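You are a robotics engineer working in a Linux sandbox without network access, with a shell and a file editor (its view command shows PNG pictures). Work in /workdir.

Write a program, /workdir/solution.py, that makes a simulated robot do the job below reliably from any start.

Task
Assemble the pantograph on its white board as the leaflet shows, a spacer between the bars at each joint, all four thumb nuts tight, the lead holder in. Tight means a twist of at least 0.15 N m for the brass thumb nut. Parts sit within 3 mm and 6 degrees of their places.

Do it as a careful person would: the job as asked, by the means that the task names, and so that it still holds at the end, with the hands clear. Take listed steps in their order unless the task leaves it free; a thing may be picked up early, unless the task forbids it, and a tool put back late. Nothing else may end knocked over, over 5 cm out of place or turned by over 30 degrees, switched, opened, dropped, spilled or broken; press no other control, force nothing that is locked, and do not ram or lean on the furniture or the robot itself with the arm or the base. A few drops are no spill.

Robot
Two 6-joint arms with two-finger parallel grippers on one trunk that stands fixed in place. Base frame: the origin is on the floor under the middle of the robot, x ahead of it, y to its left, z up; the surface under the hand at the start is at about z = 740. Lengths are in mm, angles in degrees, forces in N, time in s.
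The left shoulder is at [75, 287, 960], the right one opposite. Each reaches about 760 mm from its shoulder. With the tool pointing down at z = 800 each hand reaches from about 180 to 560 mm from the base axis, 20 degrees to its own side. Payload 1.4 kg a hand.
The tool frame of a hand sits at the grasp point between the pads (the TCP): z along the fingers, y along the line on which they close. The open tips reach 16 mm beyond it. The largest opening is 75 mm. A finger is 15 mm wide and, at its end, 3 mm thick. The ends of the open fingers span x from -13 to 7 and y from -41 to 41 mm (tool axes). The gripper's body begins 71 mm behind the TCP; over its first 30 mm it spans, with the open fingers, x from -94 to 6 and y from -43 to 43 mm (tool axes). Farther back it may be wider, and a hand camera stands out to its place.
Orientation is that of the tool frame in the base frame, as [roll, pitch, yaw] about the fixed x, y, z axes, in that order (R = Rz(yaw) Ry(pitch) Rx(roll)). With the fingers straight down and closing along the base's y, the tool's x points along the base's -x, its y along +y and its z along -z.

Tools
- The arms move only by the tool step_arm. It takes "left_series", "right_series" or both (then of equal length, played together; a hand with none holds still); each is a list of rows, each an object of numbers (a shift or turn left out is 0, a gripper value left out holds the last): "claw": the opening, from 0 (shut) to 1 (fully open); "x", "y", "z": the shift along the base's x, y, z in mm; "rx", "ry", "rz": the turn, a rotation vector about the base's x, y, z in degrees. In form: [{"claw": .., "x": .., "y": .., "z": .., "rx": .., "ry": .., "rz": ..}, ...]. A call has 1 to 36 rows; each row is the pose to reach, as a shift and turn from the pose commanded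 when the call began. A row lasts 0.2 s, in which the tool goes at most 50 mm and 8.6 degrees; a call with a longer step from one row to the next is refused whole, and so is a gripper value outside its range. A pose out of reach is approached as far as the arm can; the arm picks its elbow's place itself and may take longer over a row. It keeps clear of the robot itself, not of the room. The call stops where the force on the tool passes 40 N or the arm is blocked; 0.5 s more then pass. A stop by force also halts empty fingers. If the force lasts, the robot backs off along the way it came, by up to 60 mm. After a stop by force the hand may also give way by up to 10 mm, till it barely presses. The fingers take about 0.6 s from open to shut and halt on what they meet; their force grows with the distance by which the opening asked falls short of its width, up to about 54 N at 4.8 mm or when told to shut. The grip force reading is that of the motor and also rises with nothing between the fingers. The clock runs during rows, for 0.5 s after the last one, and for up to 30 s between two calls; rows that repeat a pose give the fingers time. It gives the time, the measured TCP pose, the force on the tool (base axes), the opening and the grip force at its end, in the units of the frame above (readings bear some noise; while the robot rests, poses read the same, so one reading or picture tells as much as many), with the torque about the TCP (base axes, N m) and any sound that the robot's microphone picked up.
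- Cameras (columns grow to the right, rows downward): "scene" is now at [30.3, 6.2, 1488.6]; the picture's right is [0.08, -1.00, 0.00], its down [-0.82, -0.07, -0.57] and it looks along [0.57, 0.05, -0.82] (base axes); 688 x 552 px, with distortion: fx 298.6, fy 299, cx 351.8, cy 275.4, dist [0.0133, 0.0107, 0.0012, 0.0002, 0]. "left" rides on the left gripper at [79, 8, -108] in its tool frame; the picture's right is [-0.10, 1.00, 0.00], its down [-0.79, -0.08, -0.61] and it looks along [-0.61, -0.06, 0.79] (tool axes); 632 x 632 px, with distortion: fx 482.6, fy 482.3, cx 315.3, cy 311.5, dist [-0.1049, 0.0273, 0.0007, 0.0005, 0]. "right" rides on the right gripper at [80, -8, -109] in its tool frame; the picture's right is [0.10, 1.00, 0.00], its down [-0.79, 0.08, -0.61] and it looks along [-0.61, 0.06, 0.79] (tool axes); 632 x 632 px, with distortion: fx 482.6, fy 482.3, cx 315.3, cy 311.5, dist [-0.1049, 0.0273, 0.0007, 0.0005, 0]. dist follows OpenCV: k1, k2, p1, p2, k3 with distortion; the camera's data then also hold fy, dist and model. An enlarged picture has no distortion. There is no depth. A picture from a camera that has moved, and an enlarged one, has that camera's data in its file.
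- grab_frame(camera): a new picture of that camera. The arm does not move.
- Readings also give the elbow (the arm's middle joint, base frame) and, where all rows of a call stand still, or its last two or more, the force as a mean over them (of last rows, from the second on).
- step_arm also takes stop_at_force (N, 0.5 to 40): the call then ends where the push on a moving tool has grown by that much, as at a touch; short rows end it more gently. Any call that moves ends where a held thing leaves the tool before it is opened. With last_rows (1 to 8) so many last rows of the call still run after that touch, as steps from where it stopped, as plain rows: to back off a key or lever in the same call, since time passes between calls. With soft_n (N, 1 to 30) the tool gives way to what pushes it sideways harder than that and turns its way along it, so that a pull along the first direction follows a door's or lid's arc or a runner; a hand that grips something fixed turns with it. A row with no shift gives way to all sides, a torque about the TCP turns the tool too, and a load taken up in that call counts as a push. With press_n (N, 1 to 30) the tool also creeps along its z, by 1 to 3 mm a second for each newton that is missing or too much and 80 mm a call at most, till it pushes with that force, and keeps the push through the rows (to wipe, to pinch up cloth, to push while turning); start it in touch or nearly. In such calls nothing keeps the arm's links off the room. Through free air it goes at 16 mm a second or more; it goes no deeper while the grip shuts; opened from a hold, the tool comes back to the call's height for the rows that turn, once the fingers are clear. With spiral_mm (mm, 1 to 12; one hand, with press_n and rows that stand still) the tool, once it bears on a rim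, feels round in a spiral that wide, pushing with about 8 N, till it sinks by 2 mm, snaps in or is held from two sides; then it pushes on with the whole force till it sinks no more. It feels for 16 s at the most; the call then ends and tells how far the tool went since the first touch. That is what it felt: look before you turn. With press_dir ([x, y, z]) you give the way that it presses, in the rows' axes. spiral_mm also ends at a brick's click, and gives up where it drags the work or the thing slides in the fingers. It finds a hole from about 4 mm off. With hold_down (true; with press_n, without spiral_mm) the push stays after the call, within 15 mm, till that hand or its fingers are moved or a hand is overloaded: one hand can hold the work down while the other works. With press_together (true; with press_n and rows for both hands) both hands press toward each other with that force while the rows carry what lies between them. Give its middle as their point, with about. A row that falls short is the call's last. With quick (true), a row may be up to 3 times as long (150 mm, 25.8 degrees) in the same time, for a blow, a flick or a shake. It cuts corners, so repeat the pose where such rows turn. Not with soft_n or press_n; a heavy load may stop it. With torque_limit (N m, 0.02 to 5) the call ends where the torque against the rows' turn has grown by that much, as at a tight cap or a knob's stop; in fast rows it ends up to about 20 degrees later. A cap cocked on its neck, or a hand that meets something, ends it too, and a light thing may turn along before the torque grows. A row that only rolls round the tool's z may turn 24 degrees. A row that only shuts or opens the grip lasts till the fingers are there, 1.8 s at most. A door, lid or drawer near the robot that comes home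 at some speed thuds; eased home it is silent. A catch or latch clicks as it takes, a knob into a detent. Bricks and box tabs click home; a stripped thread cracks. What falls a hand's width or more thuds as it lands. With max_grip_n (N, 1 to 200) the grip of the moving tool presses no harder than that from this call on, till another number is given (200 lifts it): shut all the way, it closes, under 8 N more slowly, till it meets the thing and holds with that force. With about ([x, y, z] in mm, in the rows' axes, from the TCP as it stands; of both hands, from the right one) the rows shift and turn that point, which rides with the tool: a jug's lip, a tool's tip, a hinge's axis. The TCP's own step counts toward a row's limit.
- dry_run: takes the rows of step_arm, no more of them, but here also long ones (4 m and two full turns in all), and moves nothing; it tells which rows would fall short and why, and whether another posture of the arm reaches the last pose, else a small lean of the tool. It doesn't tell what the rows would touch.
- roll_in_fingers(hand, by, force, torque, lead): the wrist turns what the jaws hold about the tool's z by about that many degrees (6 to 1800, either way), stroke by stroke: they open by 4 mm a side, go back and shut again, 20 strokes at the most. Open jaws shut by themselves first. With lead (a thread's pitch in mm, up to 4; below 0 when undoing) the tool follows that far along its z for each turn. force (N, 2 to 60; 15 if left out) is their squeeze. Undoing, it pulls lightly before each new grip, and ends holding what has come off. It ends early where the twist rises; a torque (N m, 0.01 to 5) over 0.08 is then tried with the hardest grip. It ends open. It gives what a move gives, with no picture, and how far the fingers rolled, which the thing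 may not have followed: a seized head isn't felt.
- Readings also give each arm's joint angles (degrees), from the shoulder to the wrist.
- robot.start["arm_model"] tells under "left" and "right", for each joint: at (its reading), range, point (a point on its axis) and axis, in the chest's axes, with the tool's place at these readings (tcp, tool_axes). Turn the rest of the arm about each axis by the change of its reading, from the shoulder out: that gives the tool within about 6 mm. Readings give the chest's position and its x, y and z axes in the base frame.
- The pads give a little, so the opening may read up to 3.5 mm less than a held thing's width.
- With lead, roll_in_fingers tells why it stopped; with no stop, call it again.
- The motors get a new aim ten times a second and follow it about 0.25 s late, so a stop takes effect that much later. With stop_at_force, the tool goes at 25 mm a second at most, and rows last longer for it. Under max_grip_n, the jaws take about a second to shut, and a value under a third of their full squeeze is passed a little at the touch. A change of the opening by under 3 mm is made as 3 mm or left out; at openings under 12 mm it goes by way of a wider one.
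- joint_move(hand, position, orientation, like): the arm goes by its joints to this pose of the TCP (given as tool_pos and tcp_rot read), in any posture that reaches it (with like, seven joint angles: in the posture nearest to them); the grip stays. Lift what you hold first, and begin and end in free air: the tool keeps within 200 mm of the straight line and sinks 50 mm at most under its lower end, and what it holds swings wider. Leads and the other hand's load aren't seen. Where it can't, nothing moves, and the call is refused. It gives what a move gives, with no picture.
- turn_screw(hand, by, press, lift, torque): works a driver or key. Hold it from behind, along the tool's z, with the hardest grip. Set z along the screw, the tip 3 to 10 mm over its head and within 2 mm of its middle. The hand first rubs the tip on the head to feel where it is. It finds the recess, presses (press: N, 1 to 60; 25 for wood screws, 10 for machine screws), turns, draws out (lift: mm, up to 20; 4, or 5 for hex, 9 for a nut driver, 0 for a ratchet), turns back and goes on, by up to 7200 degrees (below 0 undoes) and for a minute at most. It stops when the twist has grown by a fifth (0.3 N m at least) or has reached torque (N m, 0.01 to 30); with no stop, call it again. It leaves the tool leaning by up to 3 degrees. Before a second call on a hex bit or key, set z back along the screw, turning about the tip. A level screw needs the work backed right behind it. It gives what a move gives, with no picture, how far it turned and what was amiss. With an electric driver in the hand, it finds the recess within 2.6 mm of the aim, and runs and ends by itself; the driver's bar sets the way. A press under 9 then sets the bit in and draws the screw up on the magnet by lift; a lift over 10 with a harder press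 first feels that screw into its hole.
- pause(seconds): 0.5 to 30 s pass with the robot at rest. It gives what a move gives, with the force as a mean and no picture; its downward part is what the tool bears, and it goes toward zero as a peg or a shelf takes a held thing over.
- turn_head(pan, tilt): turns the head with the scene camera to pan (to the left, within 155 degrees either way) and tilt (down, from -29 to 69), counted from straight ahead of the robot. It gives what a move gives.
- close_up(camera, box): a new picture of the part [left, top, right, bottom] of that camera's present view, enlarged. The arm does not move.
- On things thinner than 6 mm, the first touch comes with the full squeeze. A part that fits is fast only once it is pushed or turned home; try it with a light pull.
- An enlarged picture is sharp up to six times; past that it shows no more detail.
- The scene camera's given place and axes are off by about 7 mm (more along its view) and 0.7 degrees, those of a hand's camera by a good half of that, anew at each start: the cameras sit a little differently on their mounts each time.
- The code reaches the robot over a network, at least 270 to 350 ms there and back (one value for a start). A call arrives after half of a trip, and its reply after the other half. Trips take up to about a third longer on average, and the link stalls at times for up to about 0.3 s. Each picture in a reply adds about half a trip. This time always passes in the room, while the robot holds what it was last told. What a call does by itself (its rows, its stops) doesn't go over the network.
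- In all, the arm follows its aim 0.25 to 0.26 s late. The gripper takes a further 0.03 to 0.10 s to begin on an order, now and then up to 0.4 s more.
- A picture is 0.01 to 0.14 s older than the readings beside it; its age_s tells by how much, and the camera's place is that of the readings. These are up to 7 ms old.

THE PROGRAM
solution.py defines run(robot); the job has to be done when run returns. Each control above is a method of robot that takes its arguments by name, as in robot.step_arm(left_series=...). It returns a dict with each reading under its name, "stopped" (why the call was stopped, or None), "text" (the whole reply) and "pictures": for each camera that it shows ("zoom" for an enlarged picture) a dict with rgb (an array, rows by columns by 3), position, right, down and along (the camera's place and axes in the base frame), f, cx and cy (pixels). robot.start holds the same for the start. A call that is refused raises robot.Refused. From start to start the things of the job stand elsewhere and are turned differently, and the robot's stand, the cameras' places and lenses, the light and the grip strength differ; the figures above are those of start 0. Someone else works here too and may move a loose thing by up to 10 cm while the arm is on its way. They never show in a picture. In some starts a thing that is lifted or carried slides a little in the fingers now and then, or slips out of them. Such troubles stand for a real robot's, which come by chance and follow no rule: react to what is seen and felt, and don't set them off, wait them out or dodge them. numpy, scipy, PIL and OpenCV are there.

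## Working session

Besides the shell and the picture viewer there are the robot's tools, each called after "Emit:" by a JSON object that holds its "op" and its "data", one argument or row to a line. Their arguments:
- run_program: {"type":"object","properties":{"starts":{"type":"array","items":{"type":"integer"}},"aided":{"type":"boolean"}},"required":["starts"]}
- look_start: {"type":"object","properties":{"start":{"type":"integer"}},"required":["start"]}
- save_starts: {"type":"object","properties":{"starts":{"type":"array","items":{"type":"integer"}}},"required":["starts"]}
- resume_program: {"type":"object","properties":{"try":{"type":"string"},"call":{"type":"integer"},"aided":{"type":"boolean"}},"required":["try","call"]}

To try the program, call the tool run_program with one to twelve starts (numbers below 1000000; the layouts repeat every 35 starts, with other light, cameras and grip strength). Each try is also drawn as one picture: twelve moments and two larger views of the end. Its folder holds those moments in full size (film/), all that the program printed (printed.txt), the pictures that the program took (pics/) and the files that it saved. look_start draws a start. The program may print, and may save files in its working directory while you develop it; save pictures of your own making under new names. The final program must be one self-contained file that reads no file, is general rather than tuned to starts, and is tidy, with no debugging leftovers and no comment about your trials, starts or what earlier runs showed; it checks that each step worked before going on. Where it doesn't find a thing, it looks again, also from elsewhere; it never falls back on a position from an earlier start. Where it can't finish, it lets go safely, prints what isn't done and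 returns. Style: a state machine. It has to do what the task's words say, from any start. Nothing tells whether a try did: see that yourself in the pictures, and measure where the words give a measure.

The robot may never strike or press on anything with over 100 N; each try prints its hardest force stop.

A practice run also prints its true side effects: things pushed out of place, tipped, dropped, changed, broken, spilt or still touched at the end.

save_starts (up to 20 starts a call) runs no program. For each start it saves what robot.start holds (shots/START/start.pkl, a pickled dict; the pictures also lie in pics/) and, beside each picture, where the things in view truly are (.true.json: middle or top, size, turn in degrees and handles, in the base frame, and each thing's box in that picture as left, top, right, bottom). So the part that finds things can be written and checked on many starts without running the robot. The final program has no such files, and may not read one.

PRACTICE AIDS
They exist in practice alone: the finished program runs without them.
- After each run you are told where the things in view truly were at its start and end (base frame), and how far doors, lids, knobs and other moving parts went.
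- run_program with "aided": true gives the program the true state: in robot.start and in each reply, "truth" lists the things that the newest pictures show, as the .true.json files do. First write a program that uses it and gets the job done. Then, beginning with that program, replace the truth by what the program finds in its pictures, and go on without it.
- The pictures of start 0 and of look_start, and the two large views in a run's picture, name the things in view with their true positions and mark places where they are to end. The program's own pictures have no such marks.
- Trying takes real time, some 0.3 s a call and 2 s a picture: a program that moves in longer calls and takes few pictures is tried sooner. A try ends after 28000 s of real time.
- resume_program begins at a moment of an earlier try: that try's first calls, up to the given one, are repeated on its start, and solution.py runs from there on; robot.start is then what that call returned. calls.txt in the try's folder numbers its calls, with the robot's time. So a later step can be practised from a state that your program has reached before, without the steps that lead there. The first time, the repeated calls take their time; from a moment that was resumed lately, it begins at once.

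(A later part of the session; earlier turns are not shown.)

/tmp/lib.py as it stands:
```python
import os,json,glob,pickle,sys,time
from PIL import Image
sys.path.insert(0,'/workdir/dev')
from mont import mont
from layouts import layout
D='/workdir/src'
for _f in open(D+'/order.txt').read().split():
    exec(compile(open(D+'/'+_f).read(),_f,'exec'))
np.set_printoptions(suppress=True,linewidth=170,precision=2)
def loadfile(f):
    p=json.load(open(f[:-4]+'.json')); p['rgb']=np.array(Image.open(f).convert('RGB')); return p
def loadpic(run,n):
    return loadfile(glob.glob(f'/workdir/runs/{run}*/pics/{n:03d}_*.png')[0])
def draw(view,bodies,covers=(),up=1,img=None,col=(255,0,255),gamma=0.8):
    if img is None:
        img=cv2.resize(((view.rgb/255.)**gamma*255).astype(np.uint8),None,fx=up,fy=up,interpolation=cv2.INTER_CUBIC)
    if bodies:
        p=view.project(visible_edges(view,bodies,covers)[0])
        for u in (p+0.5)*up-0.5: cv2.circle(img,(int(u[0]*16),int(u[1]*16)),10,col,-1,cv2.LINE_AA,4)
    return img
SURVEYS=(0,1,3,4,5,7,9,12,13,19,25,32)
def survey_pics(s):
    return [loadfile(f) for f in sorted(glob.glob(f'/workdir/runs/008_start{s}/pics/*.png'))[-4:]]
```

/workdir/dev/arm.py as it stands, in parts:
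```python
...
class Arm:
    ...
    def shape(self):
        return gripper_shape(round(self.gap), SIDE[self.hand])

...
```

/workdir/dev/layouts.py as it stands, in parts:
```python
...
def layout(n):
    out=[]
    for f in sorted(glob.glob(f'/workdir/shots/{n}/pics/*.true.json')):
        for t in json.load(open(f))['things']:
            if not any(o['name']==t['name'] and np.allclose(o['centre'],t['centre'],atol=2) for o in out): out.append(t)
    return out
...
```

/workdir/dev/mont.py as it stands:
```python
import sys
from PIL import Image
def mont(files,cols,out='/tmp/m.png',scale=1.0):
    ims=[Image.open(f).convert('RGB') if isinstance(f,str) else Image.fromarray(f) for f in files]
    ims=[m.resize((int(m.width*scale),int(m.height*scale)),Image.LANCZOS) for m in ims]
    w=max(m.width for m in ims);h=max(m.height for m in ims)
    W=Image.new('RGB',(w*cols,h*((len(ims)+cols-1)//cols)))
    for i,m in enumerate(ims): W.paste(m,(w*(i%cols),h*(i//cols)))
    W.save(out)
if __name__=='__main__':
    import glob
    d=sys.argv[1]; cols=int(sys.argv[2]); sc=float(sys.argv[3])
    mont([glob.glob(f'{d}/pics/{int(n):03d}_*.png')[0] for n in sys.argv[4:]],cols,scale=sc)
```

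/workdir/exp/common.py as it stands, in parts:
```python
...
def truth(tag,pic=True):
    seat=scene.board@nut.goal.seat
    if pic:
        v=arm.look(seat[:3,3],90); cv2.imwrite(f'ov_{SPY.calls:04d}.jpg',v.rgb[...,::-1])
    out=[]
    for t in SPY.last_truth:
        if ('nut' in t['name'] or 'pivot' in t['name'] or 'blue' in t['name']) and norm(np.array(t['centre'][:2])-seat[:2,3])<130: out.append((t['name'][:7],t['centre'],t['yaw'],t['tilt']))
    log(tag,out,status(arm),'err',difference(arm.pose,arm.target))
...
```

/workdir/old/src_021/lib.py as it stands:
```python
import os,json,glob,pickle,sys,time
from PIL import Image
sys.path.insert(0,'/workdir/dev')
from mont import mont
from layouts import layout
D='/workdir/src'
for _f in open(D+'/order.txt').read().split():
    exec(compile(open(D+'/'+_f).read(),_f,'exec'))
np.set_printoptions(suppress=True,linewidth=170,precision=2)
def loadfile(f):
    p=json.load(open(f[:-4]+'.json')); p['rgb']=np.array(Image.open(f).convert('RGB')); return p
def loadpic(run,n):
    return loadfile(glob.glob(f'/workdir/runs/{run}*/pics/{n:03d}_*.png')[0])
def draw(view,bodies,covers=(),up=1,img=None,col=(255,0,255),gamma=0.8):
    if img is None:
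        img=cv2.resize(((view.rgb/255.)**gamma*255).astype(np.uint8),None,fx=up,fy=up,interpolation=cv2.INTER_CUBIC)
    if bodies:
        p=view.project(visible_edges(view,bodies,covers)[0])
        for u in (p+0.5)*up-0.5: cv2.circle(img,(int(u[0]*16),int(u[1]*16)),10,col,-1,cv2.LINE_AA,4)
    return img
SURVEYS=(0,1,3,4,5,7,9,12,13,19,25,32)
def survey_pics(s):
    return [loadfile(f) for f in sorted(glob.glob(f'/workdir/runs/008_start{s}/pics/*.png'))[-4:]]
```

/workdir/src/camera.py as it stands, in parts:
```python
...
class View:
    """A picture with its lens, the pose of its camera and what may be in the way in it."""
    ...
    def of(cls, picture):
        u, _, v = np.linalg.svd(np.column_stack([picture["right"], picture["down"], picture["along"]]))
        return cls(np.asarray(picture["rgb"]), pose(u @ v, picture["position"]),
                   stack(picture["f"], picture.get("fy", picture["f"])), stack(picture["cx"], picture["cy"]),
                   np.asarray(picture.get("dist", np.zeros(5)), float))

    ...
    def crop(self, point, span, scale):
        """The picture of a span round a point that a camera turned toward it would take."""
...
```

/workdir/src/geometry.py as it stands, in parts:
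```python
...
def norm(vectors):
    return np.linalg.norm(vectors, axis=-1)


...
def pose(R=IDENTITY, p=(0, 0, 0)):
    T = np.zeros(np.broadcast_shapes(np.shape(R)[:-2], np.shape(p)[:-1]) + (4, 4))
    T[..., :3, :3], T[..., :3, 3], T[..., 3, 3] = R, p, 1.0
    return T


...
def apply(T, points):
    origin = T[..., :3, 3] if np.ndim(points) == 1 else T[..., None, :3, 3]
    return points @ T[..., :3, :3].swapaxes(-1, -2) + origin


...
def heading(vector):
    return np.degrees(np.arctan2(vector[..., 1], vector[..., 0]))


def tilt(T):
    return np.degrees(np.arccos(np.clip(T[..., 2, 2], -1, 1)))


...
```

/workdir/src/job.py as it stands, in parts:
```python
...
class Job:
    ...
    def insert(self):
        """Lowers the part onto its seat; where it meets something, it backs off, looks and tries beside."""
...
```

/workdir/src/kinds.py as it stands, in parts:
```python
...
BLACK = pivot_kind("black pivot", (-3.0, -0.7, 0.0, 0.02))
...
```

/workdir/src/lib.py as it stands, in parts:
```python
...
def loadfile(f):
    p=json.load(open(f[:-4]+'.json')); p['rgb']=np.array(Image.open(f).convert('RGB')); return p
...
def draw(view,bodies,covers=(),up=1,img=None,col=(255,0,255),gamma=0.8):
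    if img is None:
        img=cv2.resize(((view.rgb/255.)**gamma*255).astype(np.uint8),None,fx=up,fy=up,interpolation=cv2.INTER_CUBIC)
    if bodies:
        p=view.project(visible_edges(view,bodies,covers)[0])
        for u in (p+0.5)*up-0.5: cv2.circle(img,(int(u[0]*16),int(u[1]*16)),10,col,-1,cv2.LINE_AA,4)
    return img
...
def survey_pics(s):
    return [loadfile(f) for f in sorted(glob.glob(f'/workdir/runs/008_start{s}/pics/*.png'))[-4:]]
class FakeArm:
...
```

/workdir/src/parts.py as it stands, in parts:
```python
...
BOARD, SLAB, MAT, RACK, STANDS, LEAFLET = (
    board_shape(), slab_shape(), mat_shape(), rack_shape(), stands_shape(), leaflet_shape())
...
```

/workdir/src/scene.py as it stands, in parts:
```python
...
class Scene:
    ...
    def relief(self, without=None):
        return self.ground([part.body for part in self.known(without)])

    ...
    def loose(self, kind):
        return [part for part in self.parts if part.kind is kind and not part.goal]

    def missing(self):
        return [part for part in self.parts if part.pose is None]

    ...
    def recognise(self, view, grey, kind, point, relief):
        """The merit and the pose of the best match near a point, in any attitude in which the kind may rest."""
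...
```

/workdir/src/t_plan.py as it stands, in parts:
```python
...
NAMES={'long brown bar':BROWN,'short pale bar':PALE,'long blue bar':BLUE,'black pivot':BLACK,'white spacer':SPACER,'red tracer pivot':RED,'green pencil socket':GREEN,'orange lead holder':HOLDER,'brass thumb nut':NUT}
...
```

Emit:
{"op": "run_program", "data": {
  "starts": [41,43,46,49,50,51,52,53,55,56,62,69],
  "aided": true
}}

```text
start 41: the program ran to its end; ended at 45 s after 8 calls; force stops 0; side effects: none; picture: runs/024_start41/film.png
truly, at the start (base frame, mm): pantograph board middle [467.0, 80.0, 763.0], turned -91.0 degrees; long brown bar middle [453.0, 375.0, 764.0], turned 0.0 degrees; short pale bar middle [453.0, 435.0, 764.0], turned 0.0 degrees; long blue bar middle [453.0, 493.0, 764.0], turned 0.0 degrees; short pale bar middle [453.0, 317.0, 764.0], turned 0.0 degrees; black pivot middle [601.0, -196.0, 772.0], turned -49.0 degrees; white spacer middle [428.0, -125.0, 759.0], turned -90.0 degrees; black pivot middle [454.0, -344.0, 772.0], turned 41.0 degrees; white spacer middle [428.0, -180.0, 759.0], turned -90.0 degrees; black pivot middle [639.0, -161.0, 750.0], turned -116.0 degrees; white spacer middle [428.0, -235.0, 759.0], turned -90.0 degrees; red tracer pivot middle [405.0, -337.0, 772.0], turned 150.0 degrees; white spacer middle [428.0, -290.0, 759.0], turned -90.0 degrees; green pencil socket middle [494.0, -237.0, 769.0], turned 93.0 degrees; orange lead holder middle [570.0, -235.0, 803.0], turned -90.0 degrees; brass thumb nut middle [348.0, -125.0, 755.0], turned -90.0 degrees
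truly, at the end (base frame, mm): pantograph board middle [467.0, 80.0, 763.0], turned -91.0 degrees; long brown bar middle [453.0, 375.0, 764.0], turned 0.0 degrees; short pale bar middle [453.0, 435.0, 764.0], turned 0.0 degrees; long blue bar middle [453.0, 493.0, 764.0], turned 0.0 degrees; short pale bar middle [453.0, 317.0, 764.0], turned 0.0 degrees; black pivot middle [601.0, -196.0, 772.0], turned -49.0 degrees; white spacer middle [428.0, -125.0, 759.0], turned -90.0 degrees; black pivot middle [454.0, -344.0, 772.0], turned 41.0 degrees; white spacer middle [428.0, -180.0, 759.0], turned -90.0 degrees; black pivot middle [639.0, -161.0, 750.0], turned -116.0 degrees; white spacer middle [428.0, -235.0, 759.0], turned -90.0 degrees; red tracer pivot middle [405.0, -337.0, 772.0], turned 150.0 degrees; white spacer middle [428.0, -290.0, 759.0], turned -90.0 degrees; green pencil socket middle [494.0, -237.0, 769.0], turned 93.0 degrees; orange lead holder middle [570.0, -235.0, 803.0], turned -90.0 degrees; brass thumb nut middle [348.0, -125.0, 755.0], turned -90.0 degrees

start 43: the program ran to its end; ended at 43 s after 8 calls; force stops 0; side effects: none; picture: runs/024_start43/film.png
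truly, at the start (base frame, mm): pantograph board middle [459.0, 94.0, 763.0], turned -93.0 degrees; long brown bar middle [453.0, 375.0, 764.0], turned 0.0 degrees; short pale bar middle [453.0, 435.0, 764.0], turned 0.0 degrees; long blue bar middle [453.0, 493.0, 764.0], turned 0.0 degrees; short pale bar middle [453.0, 317.0, 764.0], turned 0.0 degrees; black pivot middle [550.0, -378.0, 750.0], turned -55.0 degrees; white spacer middle [436.0, -123.0, 759.0], turned -89.0 degrees; black pivot middle [539.0, -252.0, 772.0], turned -18.0 degrees; white spacer middle [436.0, -178.0, 759.0], turned -89.0 degrees; black pivot middle [611.0, -276.0, 772.0], turned -46.0 degrees; white spacer middle [437.0, -233.0, 759.0], turned -89.0 degrees; red tracer pivot middle [482.0, -303.0, 772.0], turned 125.0 degrees; white spacer middle [438.0, -288.0, 759.0], turned -89.0 degrees; green pencil socket middle [565.0, -185.0, 769.0], turned 156.0 degrees; orange lead holder middle [580.0, -231.0, 803.0], turned -89.0 degrees; brass thumb nut middle [368.0, -125.0, 755.0], turned -109.0 degrees
truly, at the end (base frame, mm): pantograph board middle [459.0, 94.0, 763.0], turned -93.0 degrees; long brown bar middle [453.0, 375.0, 764.0], turned 0.0 degrees; short pale bar middle [453.0, 435.0, 764.0], turned 0.0 degrees; long blue bar middle [453.0, 493.0, 764.0], turned 0.0 degrees; short pale bar middle [453.0, 317.0, 764.0], turned 0.0 degrees; black pivot middle [550.0, -378.0, 750.0], turned -55.0 degrees; white spacer middle [436.0, -123.0, 759.0], turned -89.0 degrees; black pivot middle [539.0, -252.0, 772.0], turned -18.0 degrees; white spacer middle [436.0, -178.0, 759.0], turned -89.0 degrees; black pivot middle [611.0, -276.0, 772.0], turned -46.0 degrees; white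 spacer middle [437.0, -233.0, 759.0], turned -89.0 degrees; red tracer pivot middle [482.0, -303.0, 772.0], turned 125.0 degrees; white spacer middle [438.0, -288.0, 759.0], turned -89.0 degrees; green pencil socket middle [565.0, -185.0, 769.0], turned 156.0 degrees; orange lead holder middle [580.0, -231.0, 803.0], turned -89.0 degrees; brass thumb nut middle [368.0, -125.0, 755.0], turned -109.0 degrees

start 46: the program ran to its end; ended at 39 s after 8 calls; force stops 0; side effects: none; picture: runs/024_start46/film.png
truly, at the start (base frame, mm): pantograph board middle [586.0, 90.0, 763.0], turned -87.0 degrees; long brown bar middle [553.0, 375.0, 764.0], turned 0.0 degrees; short pale bar middle [553.0, 435.0, 764.0], turned 0.0 degrees; long blue bar middle [553.0, 493.0, 764.0], turned 0.0 degrees; short pale bar middle [553.0, 317.0, 764.0], turned 0.0 degrees; black pivot middle [572.0, -115.0, 772.0], turned 49.0 degrees; white spacer middle [528.0, -125.0, 759.0], turned -90.0 degrees; black pivot middle [640.0, -202.0, 772.0], turned 93.0 degrees; white spacer middle [528.0, -180.0, 759.0], turned -90.0 degrees; black pivot middle [361.0, -170.0, 750.0], turned -88.0 degrees; white spacer middle [528.0, -235.0, 759.0], turned -90.0 degrees; red tracer pivot middle [678.0, -197.0, 772.0], turned -25.0 degrees; white spacer middle [528.0, -290.0, 759.0], turned -90.0 degrees; green pencil socket middle [487.0, -139.0, 769.0], turned -46.0 degrees; orange lead holder middle [670.0, -235.0, 803.0], turned -90.0 degrees; brass thumb nut middle [448.0, -125.0, 755.0], turned -90.0 degrees
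truly, at the end (base frame, mm): pantograph board middle [586.0, 90.0, 763.0], turned -87.0 degrees; long brown bar middle [553.0, 375.0, 764.0], turned 0.0 degrees; short pale bar middle [553.0, 435.0, 764.0], turned 0.0 degrees; long blue bar middle [553.0, 493.0, 764.0], turned 0.0 degrees; short pale bar middle [553.0, 317.0, 764.0], turned 0.0 degrees; black pivot middle [572.0, -115.0, 772.0], turned 49.0 degrees; white spacer middle [528.0, -125.0, 759.0], turned -90.0 degrees; black pivot middle [640.0, -202.0, 772.0], turned 93.0 degrees; white spacer middle [528.0, -180.0, 759.0], turned -90.0 degrees; black pivot middle [361.0, -170.0, 750.0], turned -88.0 degrees; white spacer middle [528.0, -235.0, 759.0], turned -90.0 degrees; red tracer pivot middle [678.0, -197.0, 772.0], turned -25.0 degrees; white spacer middle [528.0, -290.0, 759.0], turned -90.0 degrees; green pencil socket middle [487.0, -139.0, 769.0], turned -46.0 degrees; orange lead holder middle [670.0, -235.0, 803.0], turned -90.0 degrees; brass thumb nut middle [448.0, -125.0, 755.0], turned -90.0 degrees

start 49: the program ran to its end; ended at 43 s after 8 calls; force stops 0; side effects: none; picture: runs/024_start49/film.png
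truly, at the start (base frame, mm): pantograph board middle [469.0, 149.0, 763.0], turned -90.0 degrees; long brown bar middle [503.0, 425.0, 764.0], turned 0.0 degrees; short pale bar middle [503.0, 485.0, 764.0], turned 0.0 degrees; long blue bar middle [503.0, 543.0, 764.0], turned 0.0 degrees; short pale bar middle [503.0, 367.0, 764.0], turned 0.0 degrees; black pivot middle [689.0, -250.0, 750.0], turned -123.0 degrees; white spacer middle [478.0, -75.0, 759.0], turned -90.0 degrees; black pivot middle [472.0, -281.0, 772.0], turned 101.0 degrees; white spacer middle [478.0, -130.0, 759.0], turned -90.0 degrees; black pivot middle [685.0, -165.0, 750.0], turned -65.0 degrees; white spacer middle [478.0, -185.0, 759.0], turned -90.0 degrees; red tracer pivot middle [547.0, -229.0, 772.0], turned 10.0 degrees; white spacer middle [478.0, -240.0, 759.0], turned -90.0 degrees; green pencil socket middle [603.0, -140.0, 769.0], turned 130.0 degrees; orange lead holder middle [620.0, -185.0, 803.0], turned -90.0 degrees; brass thumb nut middle [398.0, -75.0, 755.0], turned -90.0 degrees
truly, at the end (base frame, mm): pantograph board middle [469.0, 149.0, 763.0], turned -90.0 degrees; long brown bar middle [503.0, 425.0, 764.0], turned 0.0 degrees; short pale bar middle [503.0, 485.0, 764.0], turned 0.0 degrees; long blue bar middle [503.0, 543.0, 764.0], turned 0.0 degrees; short pale bar middle [503.0, 367.0, 764.0], turned 0.0 degrees; black pivot middle [689.0, -250.0, 750.0], turned -123.0 degrees; white spacer middle [478.0, -75.0, 759.0], turned -90.0 degrees; black pivot middle [472.0, -281.0, 772.0], turned 101.0 degrees; white spacer middle [478.0, -130.0, 759.0], turned -90.0 degrees; black pivot middle [685.0, -165.0, 750.0], turned -65.0 degrees; white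 spacer middle [478.0, -185.0, 759.0], turned -90.0 degrees; red tracer pivot middle [547.0, -229.0, 772.0], turned 10.0 degrees; white spacer middle [478.0, -240.0, 759.0], turned -90.0 degrees; green pencil socket middle [603.0, -140.0, 769.0], turned 130.0 degrees; orange lead holder middle [620.0, -185.0, 803.0], turned -90.0 degrees; brass thumb nut middle [398.0, -75.0, 755.0], turned -90.0 degrees

start 50: the program ran to its end; ended at 40 s after 8 calls; force stops 0; side effects: none; picture: runs/024_start50/film.png
truly, at the start (base frame, mm): pantograph board middle [494.0, 2.0, 763.0], turned -87.0 degrees; long brown bar middle [503.0, 275.0, 764.0], turned 0.0 degrees; short pale bar middle [503.0, 335.0, 764.0], turned 0.0 degrees; long blue bar middle [503.0, 393.0, 764.0], turned 0.0 degrees; short pale bar middle [503.0, 217.0, 764.0], turned 0.0 degrees; black pivot middle [528.0, -152.0, 756.0], turned 20.0 degrees; white spacer middle [478.0, -225.0, 759.0], turned -90.0 degrees; black pivot middle [585.0, -326.0, 772.0], turned 14.0 degrees; white spacer middle [478.0, -280.0, 759.0], turned -90.0 degrees; black pivot middle [368.0, -427.0, 772.0], turned -85.0 degrees; white spacer middle [478.0, -335.0, 759.0], turned -90.0 degrees; red tracer pivot middle [624.0, -389.0, 772.0], turned -72.0 degrees; white spacer middle [478.0, -390.0, 759.0], turned -90.0 degrees; green pencil socket middle [538.0, -385.0, 769.0], turned 126.0 degrees; orange lead holder middle [620.0, -335.0, 803.0], turned -90.0 degrees; brass thumb nut middle [398.0, -225.0, 755.0], turned -90.0 degrees
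truly, at the end (base frame, mm): pantograph board middle [494.0, 2.0, 763.0], turned -87.0 degrees; long brown bar middle [503.0, 275.0, 764.0], turned 0.0 degrees; short pale bar middle [503.0, 335.0, 764.0], turned 0.0 degrees; long blue bar middle [503.0, 393.0, 764.0], turned 0.0 degrees; short pale bar middle [503.0, 217.0, 764.0], turned 0.0 degrees; black pivot middle [528.0, -152.0, 756.0], turned 20.0 degrees; white spacer middle [478.0, -225.0, 759.0], turned -90.0 degrees; black pivot middle [585.0, -326.0, 772.0], turned 14.0 degrees; white spacer middle [478.0, -280.0, 759.0], turned -90.0 degrees; black pivot middle [368.0, -427.0, 772.0], turned -85.0 degrees; white spacer middle [478.0, -335.0, 759.0], turned -90.0 degrees; red tracer pivot middle [624.0, -389.0, 772.0], turned -72.0 degrees; white spacer middle [478.0, -390.0, 759.0], turned -90.0 degrees; green pencil socket middle [538.0, -385.0, 769.0], turned 126.0 degrees; orange lead holder middle [620.0, -335.0, 803.0], turned -90.0 degrees; brass thumb nut middle [398.0, -225.0, 755.0], turned -90.0 degrees

start 51: the program ran to its end; ended at 37 s after 8 calls; force stops 0; side effects: none; picture: runs/024_start51/film.png
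truly, at the start (base frame, mm): pantograph board middle [520.0, 2.0, 763.0], turned -91.0 degrees; long brown bar middle [503.0, 275.0, 764.0], turned 0.0 degrees; short pale bar middle [503.0, 335.0, 764.0], turned 0.0 degrees; long blue bar middle [503.0, 393.0, 764.0], turned 0.0 degrees; short pale bar middle [503.0, 217.0, 764.0], turned 0.0 degrees; black pivot middle [557.0, -149.0, 758.0], turned -69.0 degrees; white spacer middle [478.0, -225.0, 759.0], turned -90.0 degrees; black pivot middle [615.0, -286.0, 772.0], turned 49.0 degrees; white spacer middle [478.0, -280.0, 759.0], turned -90.0 degrees; black pivot middle [645.0, -236.0, 772.0], turned -105.0 degrees; white spacer middle [478.0, -335.0, 759.0], turned -90.0 degrees; red tracer pivot middle [601.0, -434.0, 772.0], turned 58.0 degrees; white spacer middle [478.0, -390.0, 759.0], turned -90.0 degrees; green pencil socket middle [548.0, -355.0, 769.0], turned 51.0 degrees; orange lead holder middle [621.0, -335.0, 803.0], turned -90.0 degrees; brass thumb nut middle [398.0, -225.0, 755.0], turned -90.0 degrees
truly, at the end (base frame, mm): pantograph board middle [520.0, 2.0, 763.0], turned -91.0 degrees; long brown bar middle [503.0, 275.0, 764.0], turned 0.0 degrees; short pale bar middle [503.0, 335.0, 764.0], turned 0.0 degrees; long blue bar middle [503.0, 393.0, 764.0], turned 0.0 degrees; short pale bar middle [503.0, 217.0, 764.0], turned 0.0 degrees; black pivot middle [557.0, -149.0, 758.0], turned -69.0 degrees; white spacer middle [478.0, -225.0, 759.0], turned -90.0 degrees; black pivot middle [615.0, -286.0, 772.0], turned 49.0 degrees; white spacer middle [478.0, -280.0, 759.0], turned -90.0 degrees; black pivot middle [645.0, -236.0, 772.0], turned -105.0 degrees; white spacer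 middle [478.0, -335.0, 759.0], turned -90.0 degrees; red tracer pivot middle [601.0, -434.0, 772.0], turned 58.0 degrees; white spacer middle [478.0, -390.0, 759.0], turned -90.0 degrees; green pencil socket middle [548.0, -355.0, 769.0], turned 51.0 degrees; orange lead holder middle [621.0, -335.0, 803.0], turned -90.0 degrees; brass thumb nut middle [398.0, -225.0, 755.0], turned -90.0 degrees

start 52: the program ran to its end; ended at 47 s after 8 calls; force stops 0; side effects: none; picture: runs/024_start52/film.png
truly, at the start (base frame, mm): pantograph board middle [441.0, 194.0, 763.0], turned -93.0 degrees; long brown bar middle [453.0, 475.0, 764.0], turned 0.0 degrees; short pale bar middle [453.0, 535.0, 764.0], turned 0.0 degrees; long blue bar middle [453.0, 593.0, 764.0], turned 0.0 degrees; short pale bar middle [453.0, 417.0, 764.0], turned 0.0 degrees; black pivot middle [602.0, -212.0, 772.0], turned 26.0 degrees; white spacer middle [428.0, -25.0, 759.0], turned -90.0 degrees; black pivot middle [553.0, -29.0, 772.0], turned 36.0 degrees; white spacer middle [428.0, -80.0, 759.0], turned -90.0 degrees; black pivot middle [309.0, -161.0, 772.0], turned 94.0 degrees; white spacer middle [428.0, -135.0, 759.0], turned -90.0 degrees; red tracer pivot middle [390.0, -280.0, 750.0], turned 98.0 degrees; white spacer middle [428.0, -190.0, 759.0], turned -90.0 degrees; green pencil socket middle [534.0, -149.0, 769.0], turned 170.0 degrees; orange lead holder middle [570.0, -135.0, 803.0], turned -90.0 degrees; brass thumb nut middle [348.0, -25.0, 755.0], turned -90.0 degrees
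truly, at the end (base frame, mm): pantograph board middle [441.0, 194.0, 763.0], turned -93.0 degrees; long brown bar middle [453.0, 475.0, 764.0], turned 0.0 degrees; short pale bar middle [453.0, 535.0, 764.0], turned 0.0 degrees; long blue bar middle [453.0, 593.0, 764.0], turned 0.0 degrees; short pale bar middle [453.0, 417.0, 764.0], turned 0.0 degrees; black pivot middle [602.0, -212.0, 772.0], turned 26.0 degrees; white spacer middle [428.0, -25.0, 759.0], turned -90.0 degrees; black pivot middle [553.0, -29.0, 772.0], turned 36.0 degrees; white spacer middle [428.0, -80.0, 759.0], turned -90.0 degrees; black pivot middle [309.0, -161.0, 772.0], turned 94.0 degrees; white spacer middle [428.0, -135.0, 759.0], turned -90.0 degrees; red tracer pivot middle [390.0, -280.0, 750.0], turned 98.0 degrees; white spacer middle [428.0, -190.0, 759.0], turned -90.0 degrees; green pencil socket middle [534.0, -149.0, 769.0], turned 170.0 degrees; orange lead holder middle [570.0, -135.0, 803.0], turned -90.0 degrees; brass thumb nut middle [348.0, -25.0, 755.0], turned -90.0 degrees

start 53: the program ran to its end; ended at 39 s after 8 calls; force stops 0; side effects: none; picture: runs/024_start53/film.png
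truly, at the start (base frame, mm): pantograph board middle [526.0, 50.0, 763.0], turned -88.0 degrees; long brown bar middle [503.0, 325.0, 764.0], turned 0.0 degrees; short pale bar middle [503.0, 385.0, 764.0], turned 0.0 degrees; long blue bar middle [503.0, 443.0, 764.0], turned 0.0 degrees; short pale bar middle [503.0, 267.0, 764.0], turned 0.0 degrees; black pivot middle [553.0, -175.0, 772.0], turned -82.0 degrees; white spacer middle [478.0, -175.0, 759.0], turned -90.0 degrees; white spacer middle [478.0, -230.0, 759.0], turned -90.0 degrees; black pivot middle [682.0, -164.0, 750.0], turned 114.0 degrees; white spacer middle [478.0, -285.0, 759.0], turned -90.0 degrees; red tracer pivot middle [534.0, -219.0, 772.0], turned 7.0 degrees; white spacer middle [478.0, -340.0, 759.0], turned -90.0 degrees; green pencil socket middle [514.0, -387.0, 769.0], turned -107.0 degrees; orange lead holder middle [620.0, -285.0, 803.0], turned -90.0 degrees; brass thumb nut middle [398.0, -175.0, 755.0], turned -90.0 degrees; brass thumb nut middle [398.0, -230.0, 755.0], turned -90.0 degrees
truly, at the end (base frame, mm): pantograph board middle [526.0, 50.0, 763.0], turned -88.0 degrees; long brown bar middle [503.0, 325.0, 764.0], turned 0.0 degrees; short pale bar middle [503.0, 385.0, 764.0], turned 0.0 degrees; long blue bar middle [503.0, 443.0, 764.0], turned 0.0 degrees; short pale bar middle [503.0, 267.0, 764.0], turned 0.0 degrees; black pivot middle [553.0, -175.0, 772.0], turned -82.0 degrees; white spacer middle [478.0, -175.0, 759.0], turned -90.0 degrees; black pivot middle [606.0, -366.0, 772.0], turned 84.0 degrees; white spacer middle [478.0, -230.0, 759.0], turned -90.0 degrees; black pivot middle [682.0, -164.0, 750.0], turned 114.0 degrees; white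 spacer middle [478.0, -285.0, 759.0], turned -90.0 degrees; red tracer pivot middle [534.0, -219.0, 772.0], turned 7.0 degrees; white spacer middle [478.0, -340.0, 759.0], turned -90.0 degrees; green pencil socket middle [514.0, -387.0, 769.0], turned -107.0 degrees; orange lead holder middle [620.0, -285.0, 803.0], turned -90.0 degrees; brass thumb nut middle [398.0, -175.0, 755.0], turned -90.0 degrees

start 55: the program ran to its end; ended at 41 s after 8 calls; force stops 0; side effects: none; picture: runs/024_start55/film.png
truly, at the start (base frame, mm): pantograph board middle [450.0, 52.0, 763.0], turned -91.0 degrees; long brown bar middle [453.0, 325.0, 764.0], turned 0.0 degrees; short pale bar middle [453.0, 385.0, 764.0], turned 0.0 degrees; long blue bar middle [453.0, 443.0, 764.0], turned 0.0 degrees; short pale bar middle [453.0, 267.0, 764.0], turned 0.0 degrees; black pivot middle [511.0, -102.0, 757.0], turned -106.0 degrees; white spacer middle [428.0, -175.0, 759.0], turned -90.0 degrees; black pivot middle [389.0, -190.0, 772.0], turned -48.0 degrees; white spacer middle [428.0, -230.0, 759.0], turned -90.0 degrees; black pivot middle [545.0, -159.0, 772.0], turned 25.0 degrees; white spacer middle [428.0, -285.0, 759.0], turned -90.0 degrees; white spacer middle [428.0, -340.0, 759.0], turned -90.0 degrees; green pencil socket middle [476.0, -317.0, 769.0], turned 150.0 degrees; orange lead holder middle [570.0, -285.0, 803.0], turned -90.0 degrees; brass thumb nut middle [348.0, -175.0, 755.0], turned -90.0 degrees; brass thumb nut middle [348.0, -230.0, 755.0], turned -90.0 degrees
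truly, at the end (base frame, mm): pantograph board middle [450.0, 52.0, 763.0], turned -91.0 degrees; long brown bar middle [453.0, 325.0, 764.0], turned 0.0 degrees; short pale bar middle [453.0, 385.0, 764.0], turned 0.0 degrees; long blue bar middle [453.0, 443.0, 764.0], turned 0.0 degrees; short pale bar middle [453.0, 267.0, 764.0], turned 0.0 degrees; black pivot middle [511.0, -102.0, 757.0], turned -106.0 degrees; white spacer middle [428.0, -175.0, 759.0], turned -90.0 degrees; black pivot middle [389.0, -190.0, 772.0], turned -48.0 degrees; white spacer middle [428.0, -230.0, 759.0], turned -90.0 degrees; black pivot middle [545.0, -159.0, 772.0], turned 25.0 degrees; white spacer middle [428.0, -285.0, 759.0], turned -90.0 degrees; red tracer pivot middle [542.0, -343.0, 772.0], turned -65.0 degrees; white spacer middle [428.0, -340.0, 759.0], turned -90.0 degrees; green pencil socket middle [476.0, -317.0, 769.0], turned 150.0 degrees; orange lead holder middle [570.0, -285.0, 803.0], turned -90.0 degrees; brass thumb nut middle [348.0, -175.0, 755.0], turned -90.0 degrees

start 56: the program ran to its end; ended at 39 s after 8 calls; force stops 0; side effects: none; picture: runs/024_start56/film.png
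truly, at the start (base frame, mm): pantograph board middle [449.0, 89.0, 763.0], turned -90.0 degrees; long brown bar middle [453.0, 375.0, 764.0], turned 0.0 degrees; short pale bar middle [453.0, 435.0, 764.0], turned 0.0 degrees; long blue bar middle [453.0, 493.0, 764.0], turned 0.0 degrees; short pale bar middle [453.0, 317.0, 764.0], turned 0.0 degrees; black pivot middle [648.0, -254.0, 750.0], turned 8.0 degrees; white spacer middle [428.0, -125.0, 759.0], turned -90.0 degrees; black pivot middle [387.0, -278.0, 772.0], turned 47.0 degrees; white spacer middle [428.0, -180.0, 759.0], turned -90.0 degrees; white spacer middle [428.0, -235.0, 759.0], turned -90.0 degrees; red tracer pivot middle [393.0, -127.0, 772.0], turned 85.0 degrees; white spacer middle [428.0, -290.0, 759.0], turned -90.0 degrees; green pencil socket middle [488.0, -329.0, 769.0], turned 10.0 degrees; orange lead holder middle [570.0, -235.0, 803.0], turned -90.0 degrees; brass thumb nut middle [348.0, -125.0, 755.0], turned -90.0 degrees; brass thumb nut middle [354.0, -190.0, 755.0], turned 44.0 degrees
truly, at the end (base frame, mm): pantograph board middle [449.0, 89.0, 763.0], turned -90.0 degrees; long brown bar middle [453.0, 375.0, 764.0], turned 0.0 degrees; short pale bar middle [453.0, 435.0, 764.0], turned 0.0 degrees; long blue bar middle [453.0, 493.0, 764.0], turned 0.0 degrees; short pale bar middle [453.0, 317.0, 764.0], turned 0.0 degrees; black pivot middle [648.0, -254.0, 750.0], turned 8.0 degrees; white spacer middle [428.0, -125.0, 759.0], turned -90.0 degrees; black pivot middle [387.0, -278.0, 772.0], turned 47.0 degrees; white spacer middle [428.0, -180.0, 759.0], turned -90.0 degrees; black pivot middle [602.0, -324.0, 772.0], turned 89.0 degrees; white spacer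 middle [428.0, -235.0, 759.0], turned -90.0 degrees; red tracer pivot middle [393.0, -127.0, 772.0], turned 85.0 degrees; white spacer middle [428.0, -290.0, 759.0], turned -90.0 degrees; green pencil socket middle [488.0, -329.0, 769.0], turned 10.0 degrees; orange lead holder middle [570.0, -235.0, 803.0], turned -90.0 degrees; brass thumb nut middle [348.0, -125.0, 755.0], turned -90.0 degrees

start 62: the program ran to its end; ended at 48 s after 8 calls; force stops 0; side effects: none; picture: runs/024_start62/film.png
truly, at the start (base frame, mm): pantograph board middle [480.0, 96.0, 763.0], turned -84.0 degrees; long brown bar middle [503.0, 375.0, 764.0], turned 0.0 degrees; short pale bar middle [503.0, 435.0, 764.0], turned 0.0 degrees; long blue bar middle [503.0, 493.0, 764.0], turned 0.0 degrees; short pale bar middle [503.0, 317.0, 764.0], turned 0.0 degrees; black pivot middle [690.0, -175.0, 750.0], turned 156.0 degrees; white spacer middle [478.0, -125.0, 759.0], turned -90.0 degrees; black pivot middle [513.0, -211.0, 772.0], turned -163.0 degrees; white spacer middle [478.0, -180.0, 759.0], turned -90.0 degrees; black pivot middle [685.0, -121.0, 750.0], turned -118.0 degrees; white spacer middle [478.0, -235.0, 759.0], turned -90.0 degrees; red tracer pivot middle [619.0, -181.0, 772.0], turned -159.0 degrees; white spacer middle [478.0, -290.0, 759.0], turned -90.0 degrees; green pencil socket middle [508.0, -327.0, 769.0], turned 158.0 degrees; orange lead holder middle [621.0, -235.0, 803.0], turned -90.0 degrees; brass thumb nut middle [398.0, -125.0, 755.0], turned -90.0 degrees
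truly, at the end (base frame, mm): pantograph board middle [480.0, 96.0, 763.0], turned -84.0 degrees; long brown bar middle [503.0, 375.0, 764.0], turned 0.0 degrees; short pale bar middle [503.0, 435.0, 764.0], turned 0.0 degrees; long blue bar middle [503.0, 493.0, 764.0], turned 0.0 degrees; short pale bar middle [503.0, 317.0, 764.0], turned 0.0 degrees; black pivot middle [690.0, -175.0, 750.0], turned 156.0 degrees; white spacer middle [478.0, -125.0, 759.0], turned -90.0 degrees; black pivot middle [513.0, -211.0, 772.0], turned -163.0 degrees; white spacer middle [478.0, -180.0, 759.0], turned -90.0 degrees; black pivot middle [685.0, -121.0, 750.0], turned -118.0 degrees; white spacer middle [478.0, -235.0, 759.0], turned -90.0 degrees; red tracer pivot middle [619.0, -181.0, 772.0], turned -159.0 degrees; white spacer middle [478.0, -290.0, 759.0], turned -90.0 degrees; green pencil socket middle [508.0, -327.0, 769.0], turned 158.0 degrees; orange lead holder middle [621.0, -235.0, 803.0], turned -90.0 degrees; brass thumb nut middle [398.0, -125.0, 755.0], turned -90.0 degrees

start 69: the program ran to its end; ended at 41 s after 8 calls; force stops 0; side effects: none; picture: runs/024_start69/film.png
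truly, at the start (base frame, mm): pantograph board middle [532.0, -5.0, 763.0], turned -87.0 degrees; long brown bar middle [503.0, 275.0, 764.0], turned 0.0 degrees; short pale bar middle [503.0, 335.0, 764.0], turned 0.0 degrees; long blue bar middle [503.0, 393.0, 764.0], turned 0.0 degrees; short pale bar middle [503.0, 217.0, 764.0], turned 0.0 degrees; black pivot middle [539.0, -190.0, 772.0], turned 19.0 degrees; white spacer middle [478.0, -225.0, 759.0], turned -90.0 degrees; black pivot middle [640.0, -252.0, 772.0], turned 63.0 degrees; white spacer middle [478.0, -280.0, 759.0], turned -90.0 degrees; black pivot middle [507.0, -490.0, 750.0], turned 8.0 degrees; white spacer middle [478.0, -335.0, 759.0], turned -90.0 degrees; white spacer middle [478.0, -390.0, 759.0], turned -90.0 degrees; orange lead holder middle [620.0, -335.0, 803.0], turned -90.0 degrees; brass thumb nut middle [398.0, -225.0, 755.0], turned -90.0 degrees; brass thumb nut middle [398.0, -280.0, 755.0], turned -90.0 degrees; brass thumb nut middle [398.0, -335.0, 755.0], turned -90.0 degrees
truly, at the end (base frame, mm): pantograph board middle [532.0, -5.0, 763.0], turned -87.0 degrees; long brown bar middle [503.0, 275.0, 764.0], turned 0.0 degrees; short pale bar middle [503.0, 335.0, 764.0], turned 0.0 degrees; long blue bar middle [503.0, 393.0, 764.0], turned 0.0 degrees; short pale bar middle [503.0, 217.0, 764.0], turned 0.0 degrees; black pivot middle [539.0, -190.0, 772.0], turned 19.0 degrees; white spacer middle [478.0, -225.0, 759.0], turned -90.0 degrees; black pivot middle [640.0, -252.0, 772.0], turned 63.0 degrees; white spacer middle [478.0, -280.0, 759.0], turned -90.0 degrees; black pivot middle [507.0, -490.0, 750.0], turned 8.0 degrees; white spacer middle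 [478.0, -335.0, 759.0], turned -90.0 degrees; red tracer pivot middle [616.0, -416.0, 772.0], turned 168.0 degrees; white spacer middle [478.0, -390.0, 759.0], turned -90.0 degrees; green pencil socket middle [609.0, -380.0, 769.0], turned -13.0 degrees; orange lead holder middle [620.0, -335.0, 803.0], turned -90.0 degrees; brass thumb nut middle [398.0, -225.0, 755.0], turned -90.0 degrees
```

```bash
cd /workdir; cat > src/t_scenes.py <<'EOF'
"""Dumps /tmp/scene{layout}.pkl from the CALIBRATE checkpoints of runs, and compares with the truth."""
import sys; sys.path.insert(0,'/workdir/src')
import lib
from lib import *
from t_plan import NAMES
class U(pickle.Unpickler):
    def persistent_load(s,key): return None if key=='SPY' else eval(key,vars(lib))
    def find_class(s,m,n): return getattr(lib,n) if hasattr(lib,n) and not m.startswith(('numpy','builtins')) else super().find_class(m,n)
def state(f): return U(open(f,'rb')).load()
if __name__=='__main__':
  for d in sorted(glob.glob(f'/workdir/runs/{sys.argv[1]}*')):
    n=int(d.split('start')[1])%35; sc=state(sorted(glob.glob(d+'/state_*CALIBRATE.pkl'))[0]).scene
    pickle.dump((sc.board,[sc.mats[RACK],sc.mats[STANDS]],sc.leaflet,sc.front,[p.pose for p in sc.parts]),open(f'/tmp/scene{n}.pkl','wb'))
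    L=layout(n); b=[t for t in L if t['name']=='pantograph board'][0]; off=np.r_[np.array(b['centre'][:2])-sc.board[:2,3],0]; out=[]
    for t in L:
        k=NAMES.get(t['name'])
        if k is None: continue
        s=k.shape.skin; c=(s.min(0)+s.max(0))/2
        ps=[p for p in sc.parts if p.kind is k and p.pose is not None]
        p=min(ps,key=lambda p:norm(apply(p.pose,c)+off-t['centre'])); e=apply(p.pose,c)+off-t['centre']
        if norm(e)>4 or t['tilt']>3 or tilt(p.pose)>3: out.append(f"{t['name'][:5]}{np.round(e)} tilt {t['tilt']}/{tilt(p.pose):.0f} hd {heading(p.pose[:3,2]):.0f}")
    print(n,'off',off[:2].round(),'missing',[p.kind.name for p in sc.missing()],*out)
EOF
python3 src/t_scenes.py 024; ls /tmp/scene*.pkl | wc -l; mkdir -p cases/scenes; cp /tmp/scene*.pkl cases/scenes/; grep -h "==" runs/024_start62/log.txt
```

```text
6 off [ 6. -3.] missing [] black[-0. -0.  0.] tilt 90/90 hd -26
8 off [ 7. -9.] missing [] black[1. 1. 0.] tilt 90/90 hd -57
11 off [10. -9.] missing [] black[ 2. -1. -0.] tilt 90/90 hd -178
14 off [2. 4.] missing [] black[-4. -1.  0.] tilt 90/90 hd 37 black[-3. -2.  0.] tilt 90/90 hd 21 brass[-2.  1.  1.] tilt 0/4 hd 95
15 off [-1. -7.] missing [] black[-1.  0.  1.] tilt 72/73 hd 110
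16 off [-5.  7.] missing [] black[-6.  3.  8.] tilt 67/69 hd 117
17 off [-3. -3.] missing [] black[ 12.   1. -13.] tilt 0/90 hd 2 red t[-1.  0. -0.] tilt 90/90 hd -101
18 off [3. 2.] missing [] black[0. 1. 1.] tilt 90/90 hd -46
20 off [-10.   3.] missing [] black[2. 1. 0.] tilt 70/71 hd 74 white[4. 0. 0.] tilt 0/0 hd 142 red t[5. 2. 0.] tilt 0/0 hd 170 white[5. 0. 0.] tilt 0/0 hd 132 green[5. 1. 1.] tilt 0/0 hd 79 orang[ 5.  2. -0.] tilt 1/0 hd -60
21 off [-11. -15.] missing [] black[-1.  1.  0.] tilt 90/90 hd -10
27 off [ -3. -16.] missing [] black[0. 1. 0.] tilt 90/90 hd -8 black[1. 2. 0.] tilt 90/90 hd -24
34 off [-14.  -0.] missing [] black[ 11.  -7. -13.] tilt 0/90 hd -27 black[-3.  0.  0.] tilt 90/90 hd -82
24
[0 0s] == SURVEY real 0 cpu 5
[8 10s] == CALIBRATE real 685 cpu 116
```

```bash
cd /workdir; for d in runs/024*; do echo $d $(grep -h "==" $d/log.txt | cut -d' ' -f4-) $(stat -c %y $d/state_0000*.pkl $d/log.txt $d/film.png| cut -c12-19); done; nproc; uptime; ps aux --sort=-%cpu | head -5 | cut -c1-200; grep -h "==" runs/008_start*/log.txt 2>/dev/null | head -6
```

```text
runs/024_start41 SURVEY real 0 cpu 5 CALIBRATE real 640 cpu 110 02:53:21 03:04:00 00:00:00
runs/024_start43 SURVEY real 0 cpu 5 CALIBRATE real 678 cpu 114 02:53:21 03:04:39 00:00:00
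runs/024_start46 SURVEY real 0 cpu 6 CALIBRATE real 695 cpu 115 02:55:27 03:07:01 00:00:00
runs/024_start49 SURVEY real 0 cpu 5 CALIBRATE real 725 cpu 117 02:54:22 03:06:27 00:00:00
runs/024_start50 SURVEY real 0 cpu 5 CALIBRATE real 730 cpu 118 02:54:21 03:06:31 00:00:00
runs/024_start51 SURVEY real 0 cpu 6 CALIBRATE real 697 cpu 117 02:55:28 03:07:05 00:00:00
runs/024_start52 SURVEY real 0 cpu 5 CALIBRATE real 711 cpu 118 02:53:21 03:05:12 00:00:00
runs/024_start53 SURVEY real 0 cpu 4 CALIBRATE real 698 cpu 114 02:55:23 03:07:02 00:00:00
runs/024_start55 SURVEY real 0 cpu 5 CALIBRATE real 746 cpu 123 02:54:21 03:06:46 00:00:00
runs/024_start56 SURVEY real 0 cpu 4 CALIBRATE real 700 cpu 119 02:55:24 03:07:04 00:00:00
runs/024_start62 SURVEY real 0 cpu 5 CALIBRATE real 685 cpu 116 02:53:21 03:04:45 00:00:00
runs/024_start69 SURVEY real 0 cpu 6 CALIBRATE real 739 cpu 120 02:54:21 03:06:40 00:00:00
2
 03:07:44 up  6:31,  0 users,  load average: 5.69, 13.01, 9.93
USER       PID %CPU %MEM    VSZ   RSS TTY      STAT START   TIME COMMAND
agent     6278  6.8  0.0   5796  3032 ?        S    03:07   0:00 bash /dev/fd/3
root      4863  1.0  0.0      0     0 ?        I    01:35   1:00 [kdamond.0]
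root         1  0.3  0.3  66440 13860 ?        S<Ll Dec24   1:30 /process_api --firecracker-init --addr 0.0.0.0:2024 --max-ws-buffer-size 32768 --block-local-connections --log-vsock-port 5002 --contro
```

```bash
cd /workdir; cat src/t_survey.py; python3 -c "import threadpoolctl" ; env | grep -i -E "thread|omp|blas"; lscpu | grep -E "Model name|Thread|Core|L2|L3|MHz"; free -m; cat /sys/kernel/mm/transparent_hugepage/enabled
```

```text
import sys; sys.path.insert(0,'/workdir/src')
import lib
from lib import *
class Fake:
    def __init__(s,n): s.p=survey_pics(n); s.k=0
    def grab_frame(s,camera): s.k=0; return {'pictures':{'scene':s.p[0]}}
    def close_up(s,camera,box): s.k+=1; return {'pictures':{'zoom':s.p[[0,1,2,3,1][s.k]]}}
VERB=len(sys.argv)>1 and sys.argv[1]=='v'
lib.log=lambda *a: VERB and print(*[round(float(v),2) if isinstance(v,(float,np.floating)) else v for v in a])
lib.overlay=lambda *a,**k:None
def survey(n):
    sc=Scene(Fake(n)); sc.survey(); return sc
if __name__=='__main__':
  imgs=[]
  for n in [int(a) for a in sys.argv[2:]] or SURVEYS:
    t=time.time(); sc=survey(n); t=time.time()-t
    L=layout(n); tb=[t for t in L if t['name']=='pantograph board'][0]; br=[t for t in L if 'brown' in t['name']][0]['centre']
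    # align my world to the truth by mats
    a=np.array([sc.mats[RACK][:2,3],sc.board[:2,3]]); 
    toT=flat(br[0],br[1]+30,MAT_TOP)@inv(sc.mats[RACK])
    bad=[]
    for th in L:
        if 'board' in th['name']: continue
        ps=[p for p in sc.parts if p.pose is not None and p.kind.name.split()[-1]==th['name'].split()[-1] and (p.kind.name.split()[0] in th['name'])]
        def c(p):
            s=p.kind.shape.skin; return apply(toT@p.pose,(s.min(0)+s.max(0))/2)
        if not ps: bad.append(('MISSING',th['name'],th['centre'])); continue
        p=min(ps,key=lambda p:norm(c(p)-th['centre'])); e=c(p)-th['centre']
        if norm(e)>2.5 or abs(tilt(p.pose)-th['tilt'])>3: bad.append((th['name'],th['centre'],e.round(1).tolist(),th['tilt'],round(tilt(p.pose))))
    print(n,'t',round(t,1),'front',round(sc.front-sc.mats[RACK][0,3]),'missing',[p.kind.name for p in sc.missing()],*bad,sep=' ')
    v=View.of(survey_pics(n)[3]); v.camera=sc.correction@v.camera
    imgs.append(draw(v,[p.body for p in sc.parts if p.pose is not None],up=2)[120:1000,330:1250])
    pickle.dump((sc.board,list(sc.mats.values()),sc.leaflet,sc.front,[p.pose for p in sc.parts]),open(f'/tmp/scene{n}.pkl','wb'))
  mont(imgs,min(4,len(imgs)),scale=0.52 if len(imgs)>2 else 1)
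               total        used        free      shared  buff/cache   available
Mem:            3984         362        3482          13         366        3622
Swap:              0           0           0
always [madvise] neverTraceback (most recent call last):
  File "<string>", line 1, in <module>
    import threadpoolctl
ModuleNotFoundError: No module named 'threadpoolctl'
bash: lscpu: command not found
```

```bash
cd /workdir; cat > /tmp/t1.py <<'EOF'
import sys; sys.path.insert(0,'/workdir/src')
import lib
from lib import *
from t_scenes import state
import t_plan
ims=[]
for d in sorted(glob.glob('/workdir/runs/024*')):
    n=int(d.split('start')[1])%35; sc=state(glob.glob(d+'/state_*CALIBRATE.pkl')[0]).scene
    fs=sorted(glob.glob(d+'/pics/*.png'))[-5:]; views=[View.of(loadfile(f)) for f in fs]
    for v in views: v.camera=sc.correction@v.camera
    out=[]
    for p in sc.loose(BLACK):
        T=p.pose; c=p.centre; p.pose=None
        v=views[3]; rel=sc.relief(); res=[]
        for sel in (tilt(BLACK.level)<5, tilt(BLACK.level)>5):
            k=replace(BLACK,level=BLACK.level[sel],leaning=BLACK.leaning[:0]); res.append(sc.recognise(v,sc.greys['scene'],k,c,rel)[0])
        p.pose=T; out.append(f'tilt {tilt(T):.0f} up {res[0]:.2f} lying {res[1]:.2f} |')
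        if n in (16,17,34,14) and tilt(T)>10: ims.append(draw(v.crop(c,90,3.5),[p.body],gamma=0.6))
    print(n,*out,flush=True)
mont(ims,6)
EOF
python3 /tmp/t1.py
```

```text
6 tilt 0 up 0.88 lying 0.79 | tilt 90 up 0.71 lying 0.91 | tilt 0 up 0.93 lying 0.83 |
8 tilt 90 up 0.64 lying 0.87 | tilt 0 up 0.90 lying 0.79 | tilt 0 up 0.91 lying 0.84 |
11 tilt 0 up 0.81 lying 0.77 | tilt 0 up 0.89 lying 0.77 | tilt 90 up 0.66 lying 0.90 |
14 tilt 90 up 0.57 lying 0.73 | tilt 90 up 0.60 lying 0.82 | tilt 0 up 0.89 lying 0.72 |
15 tilt 73 up 0.50 lying 0.55 | tilt 0 up 0.81 lying 0.68 | tilt 0 up 0.93 lying 0.79 |
16 tilt 69 up 0.44 lying 0.60 | tilt 0 up 0.94 lying 0.90 | tilt 0 up 0.94 lying 0.86 |
17 tilt 90 up 0.69 lying 0.65 | tilt 0 up 0.92 lying 0.72 | tilt 0 up 0.93 lying 0.75 |
18 tilt 90 up 0.63 lying 0.76 | tilt 0 up 0.91 lying 0.79 | tilt 0 up 0.97 lying 0.81 |
20 tilt 71 up 0.51 lying 0.65 | tilt 0 up 0.85 lying 0.79 | tilt 0 up 0.91 lying 0.74 |
21 tilt 90 up 0.52 lying 0.68 | tilt 0 up 0.89 lying 0.78 | tilt 0 up 0.91 lying 0.86 |
27 tilt 90 up 0.69 lying 0.79 | tilt 90 up 0.77 lying 0.93 | tilt 0 up 0.92 lying 0.76 |
34 tilt 90 up 0.65 lying 0.84 | tilt 0 up 0.86 lying 0.74 | tilt 90 up 0.89 lying 0.91 |
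```

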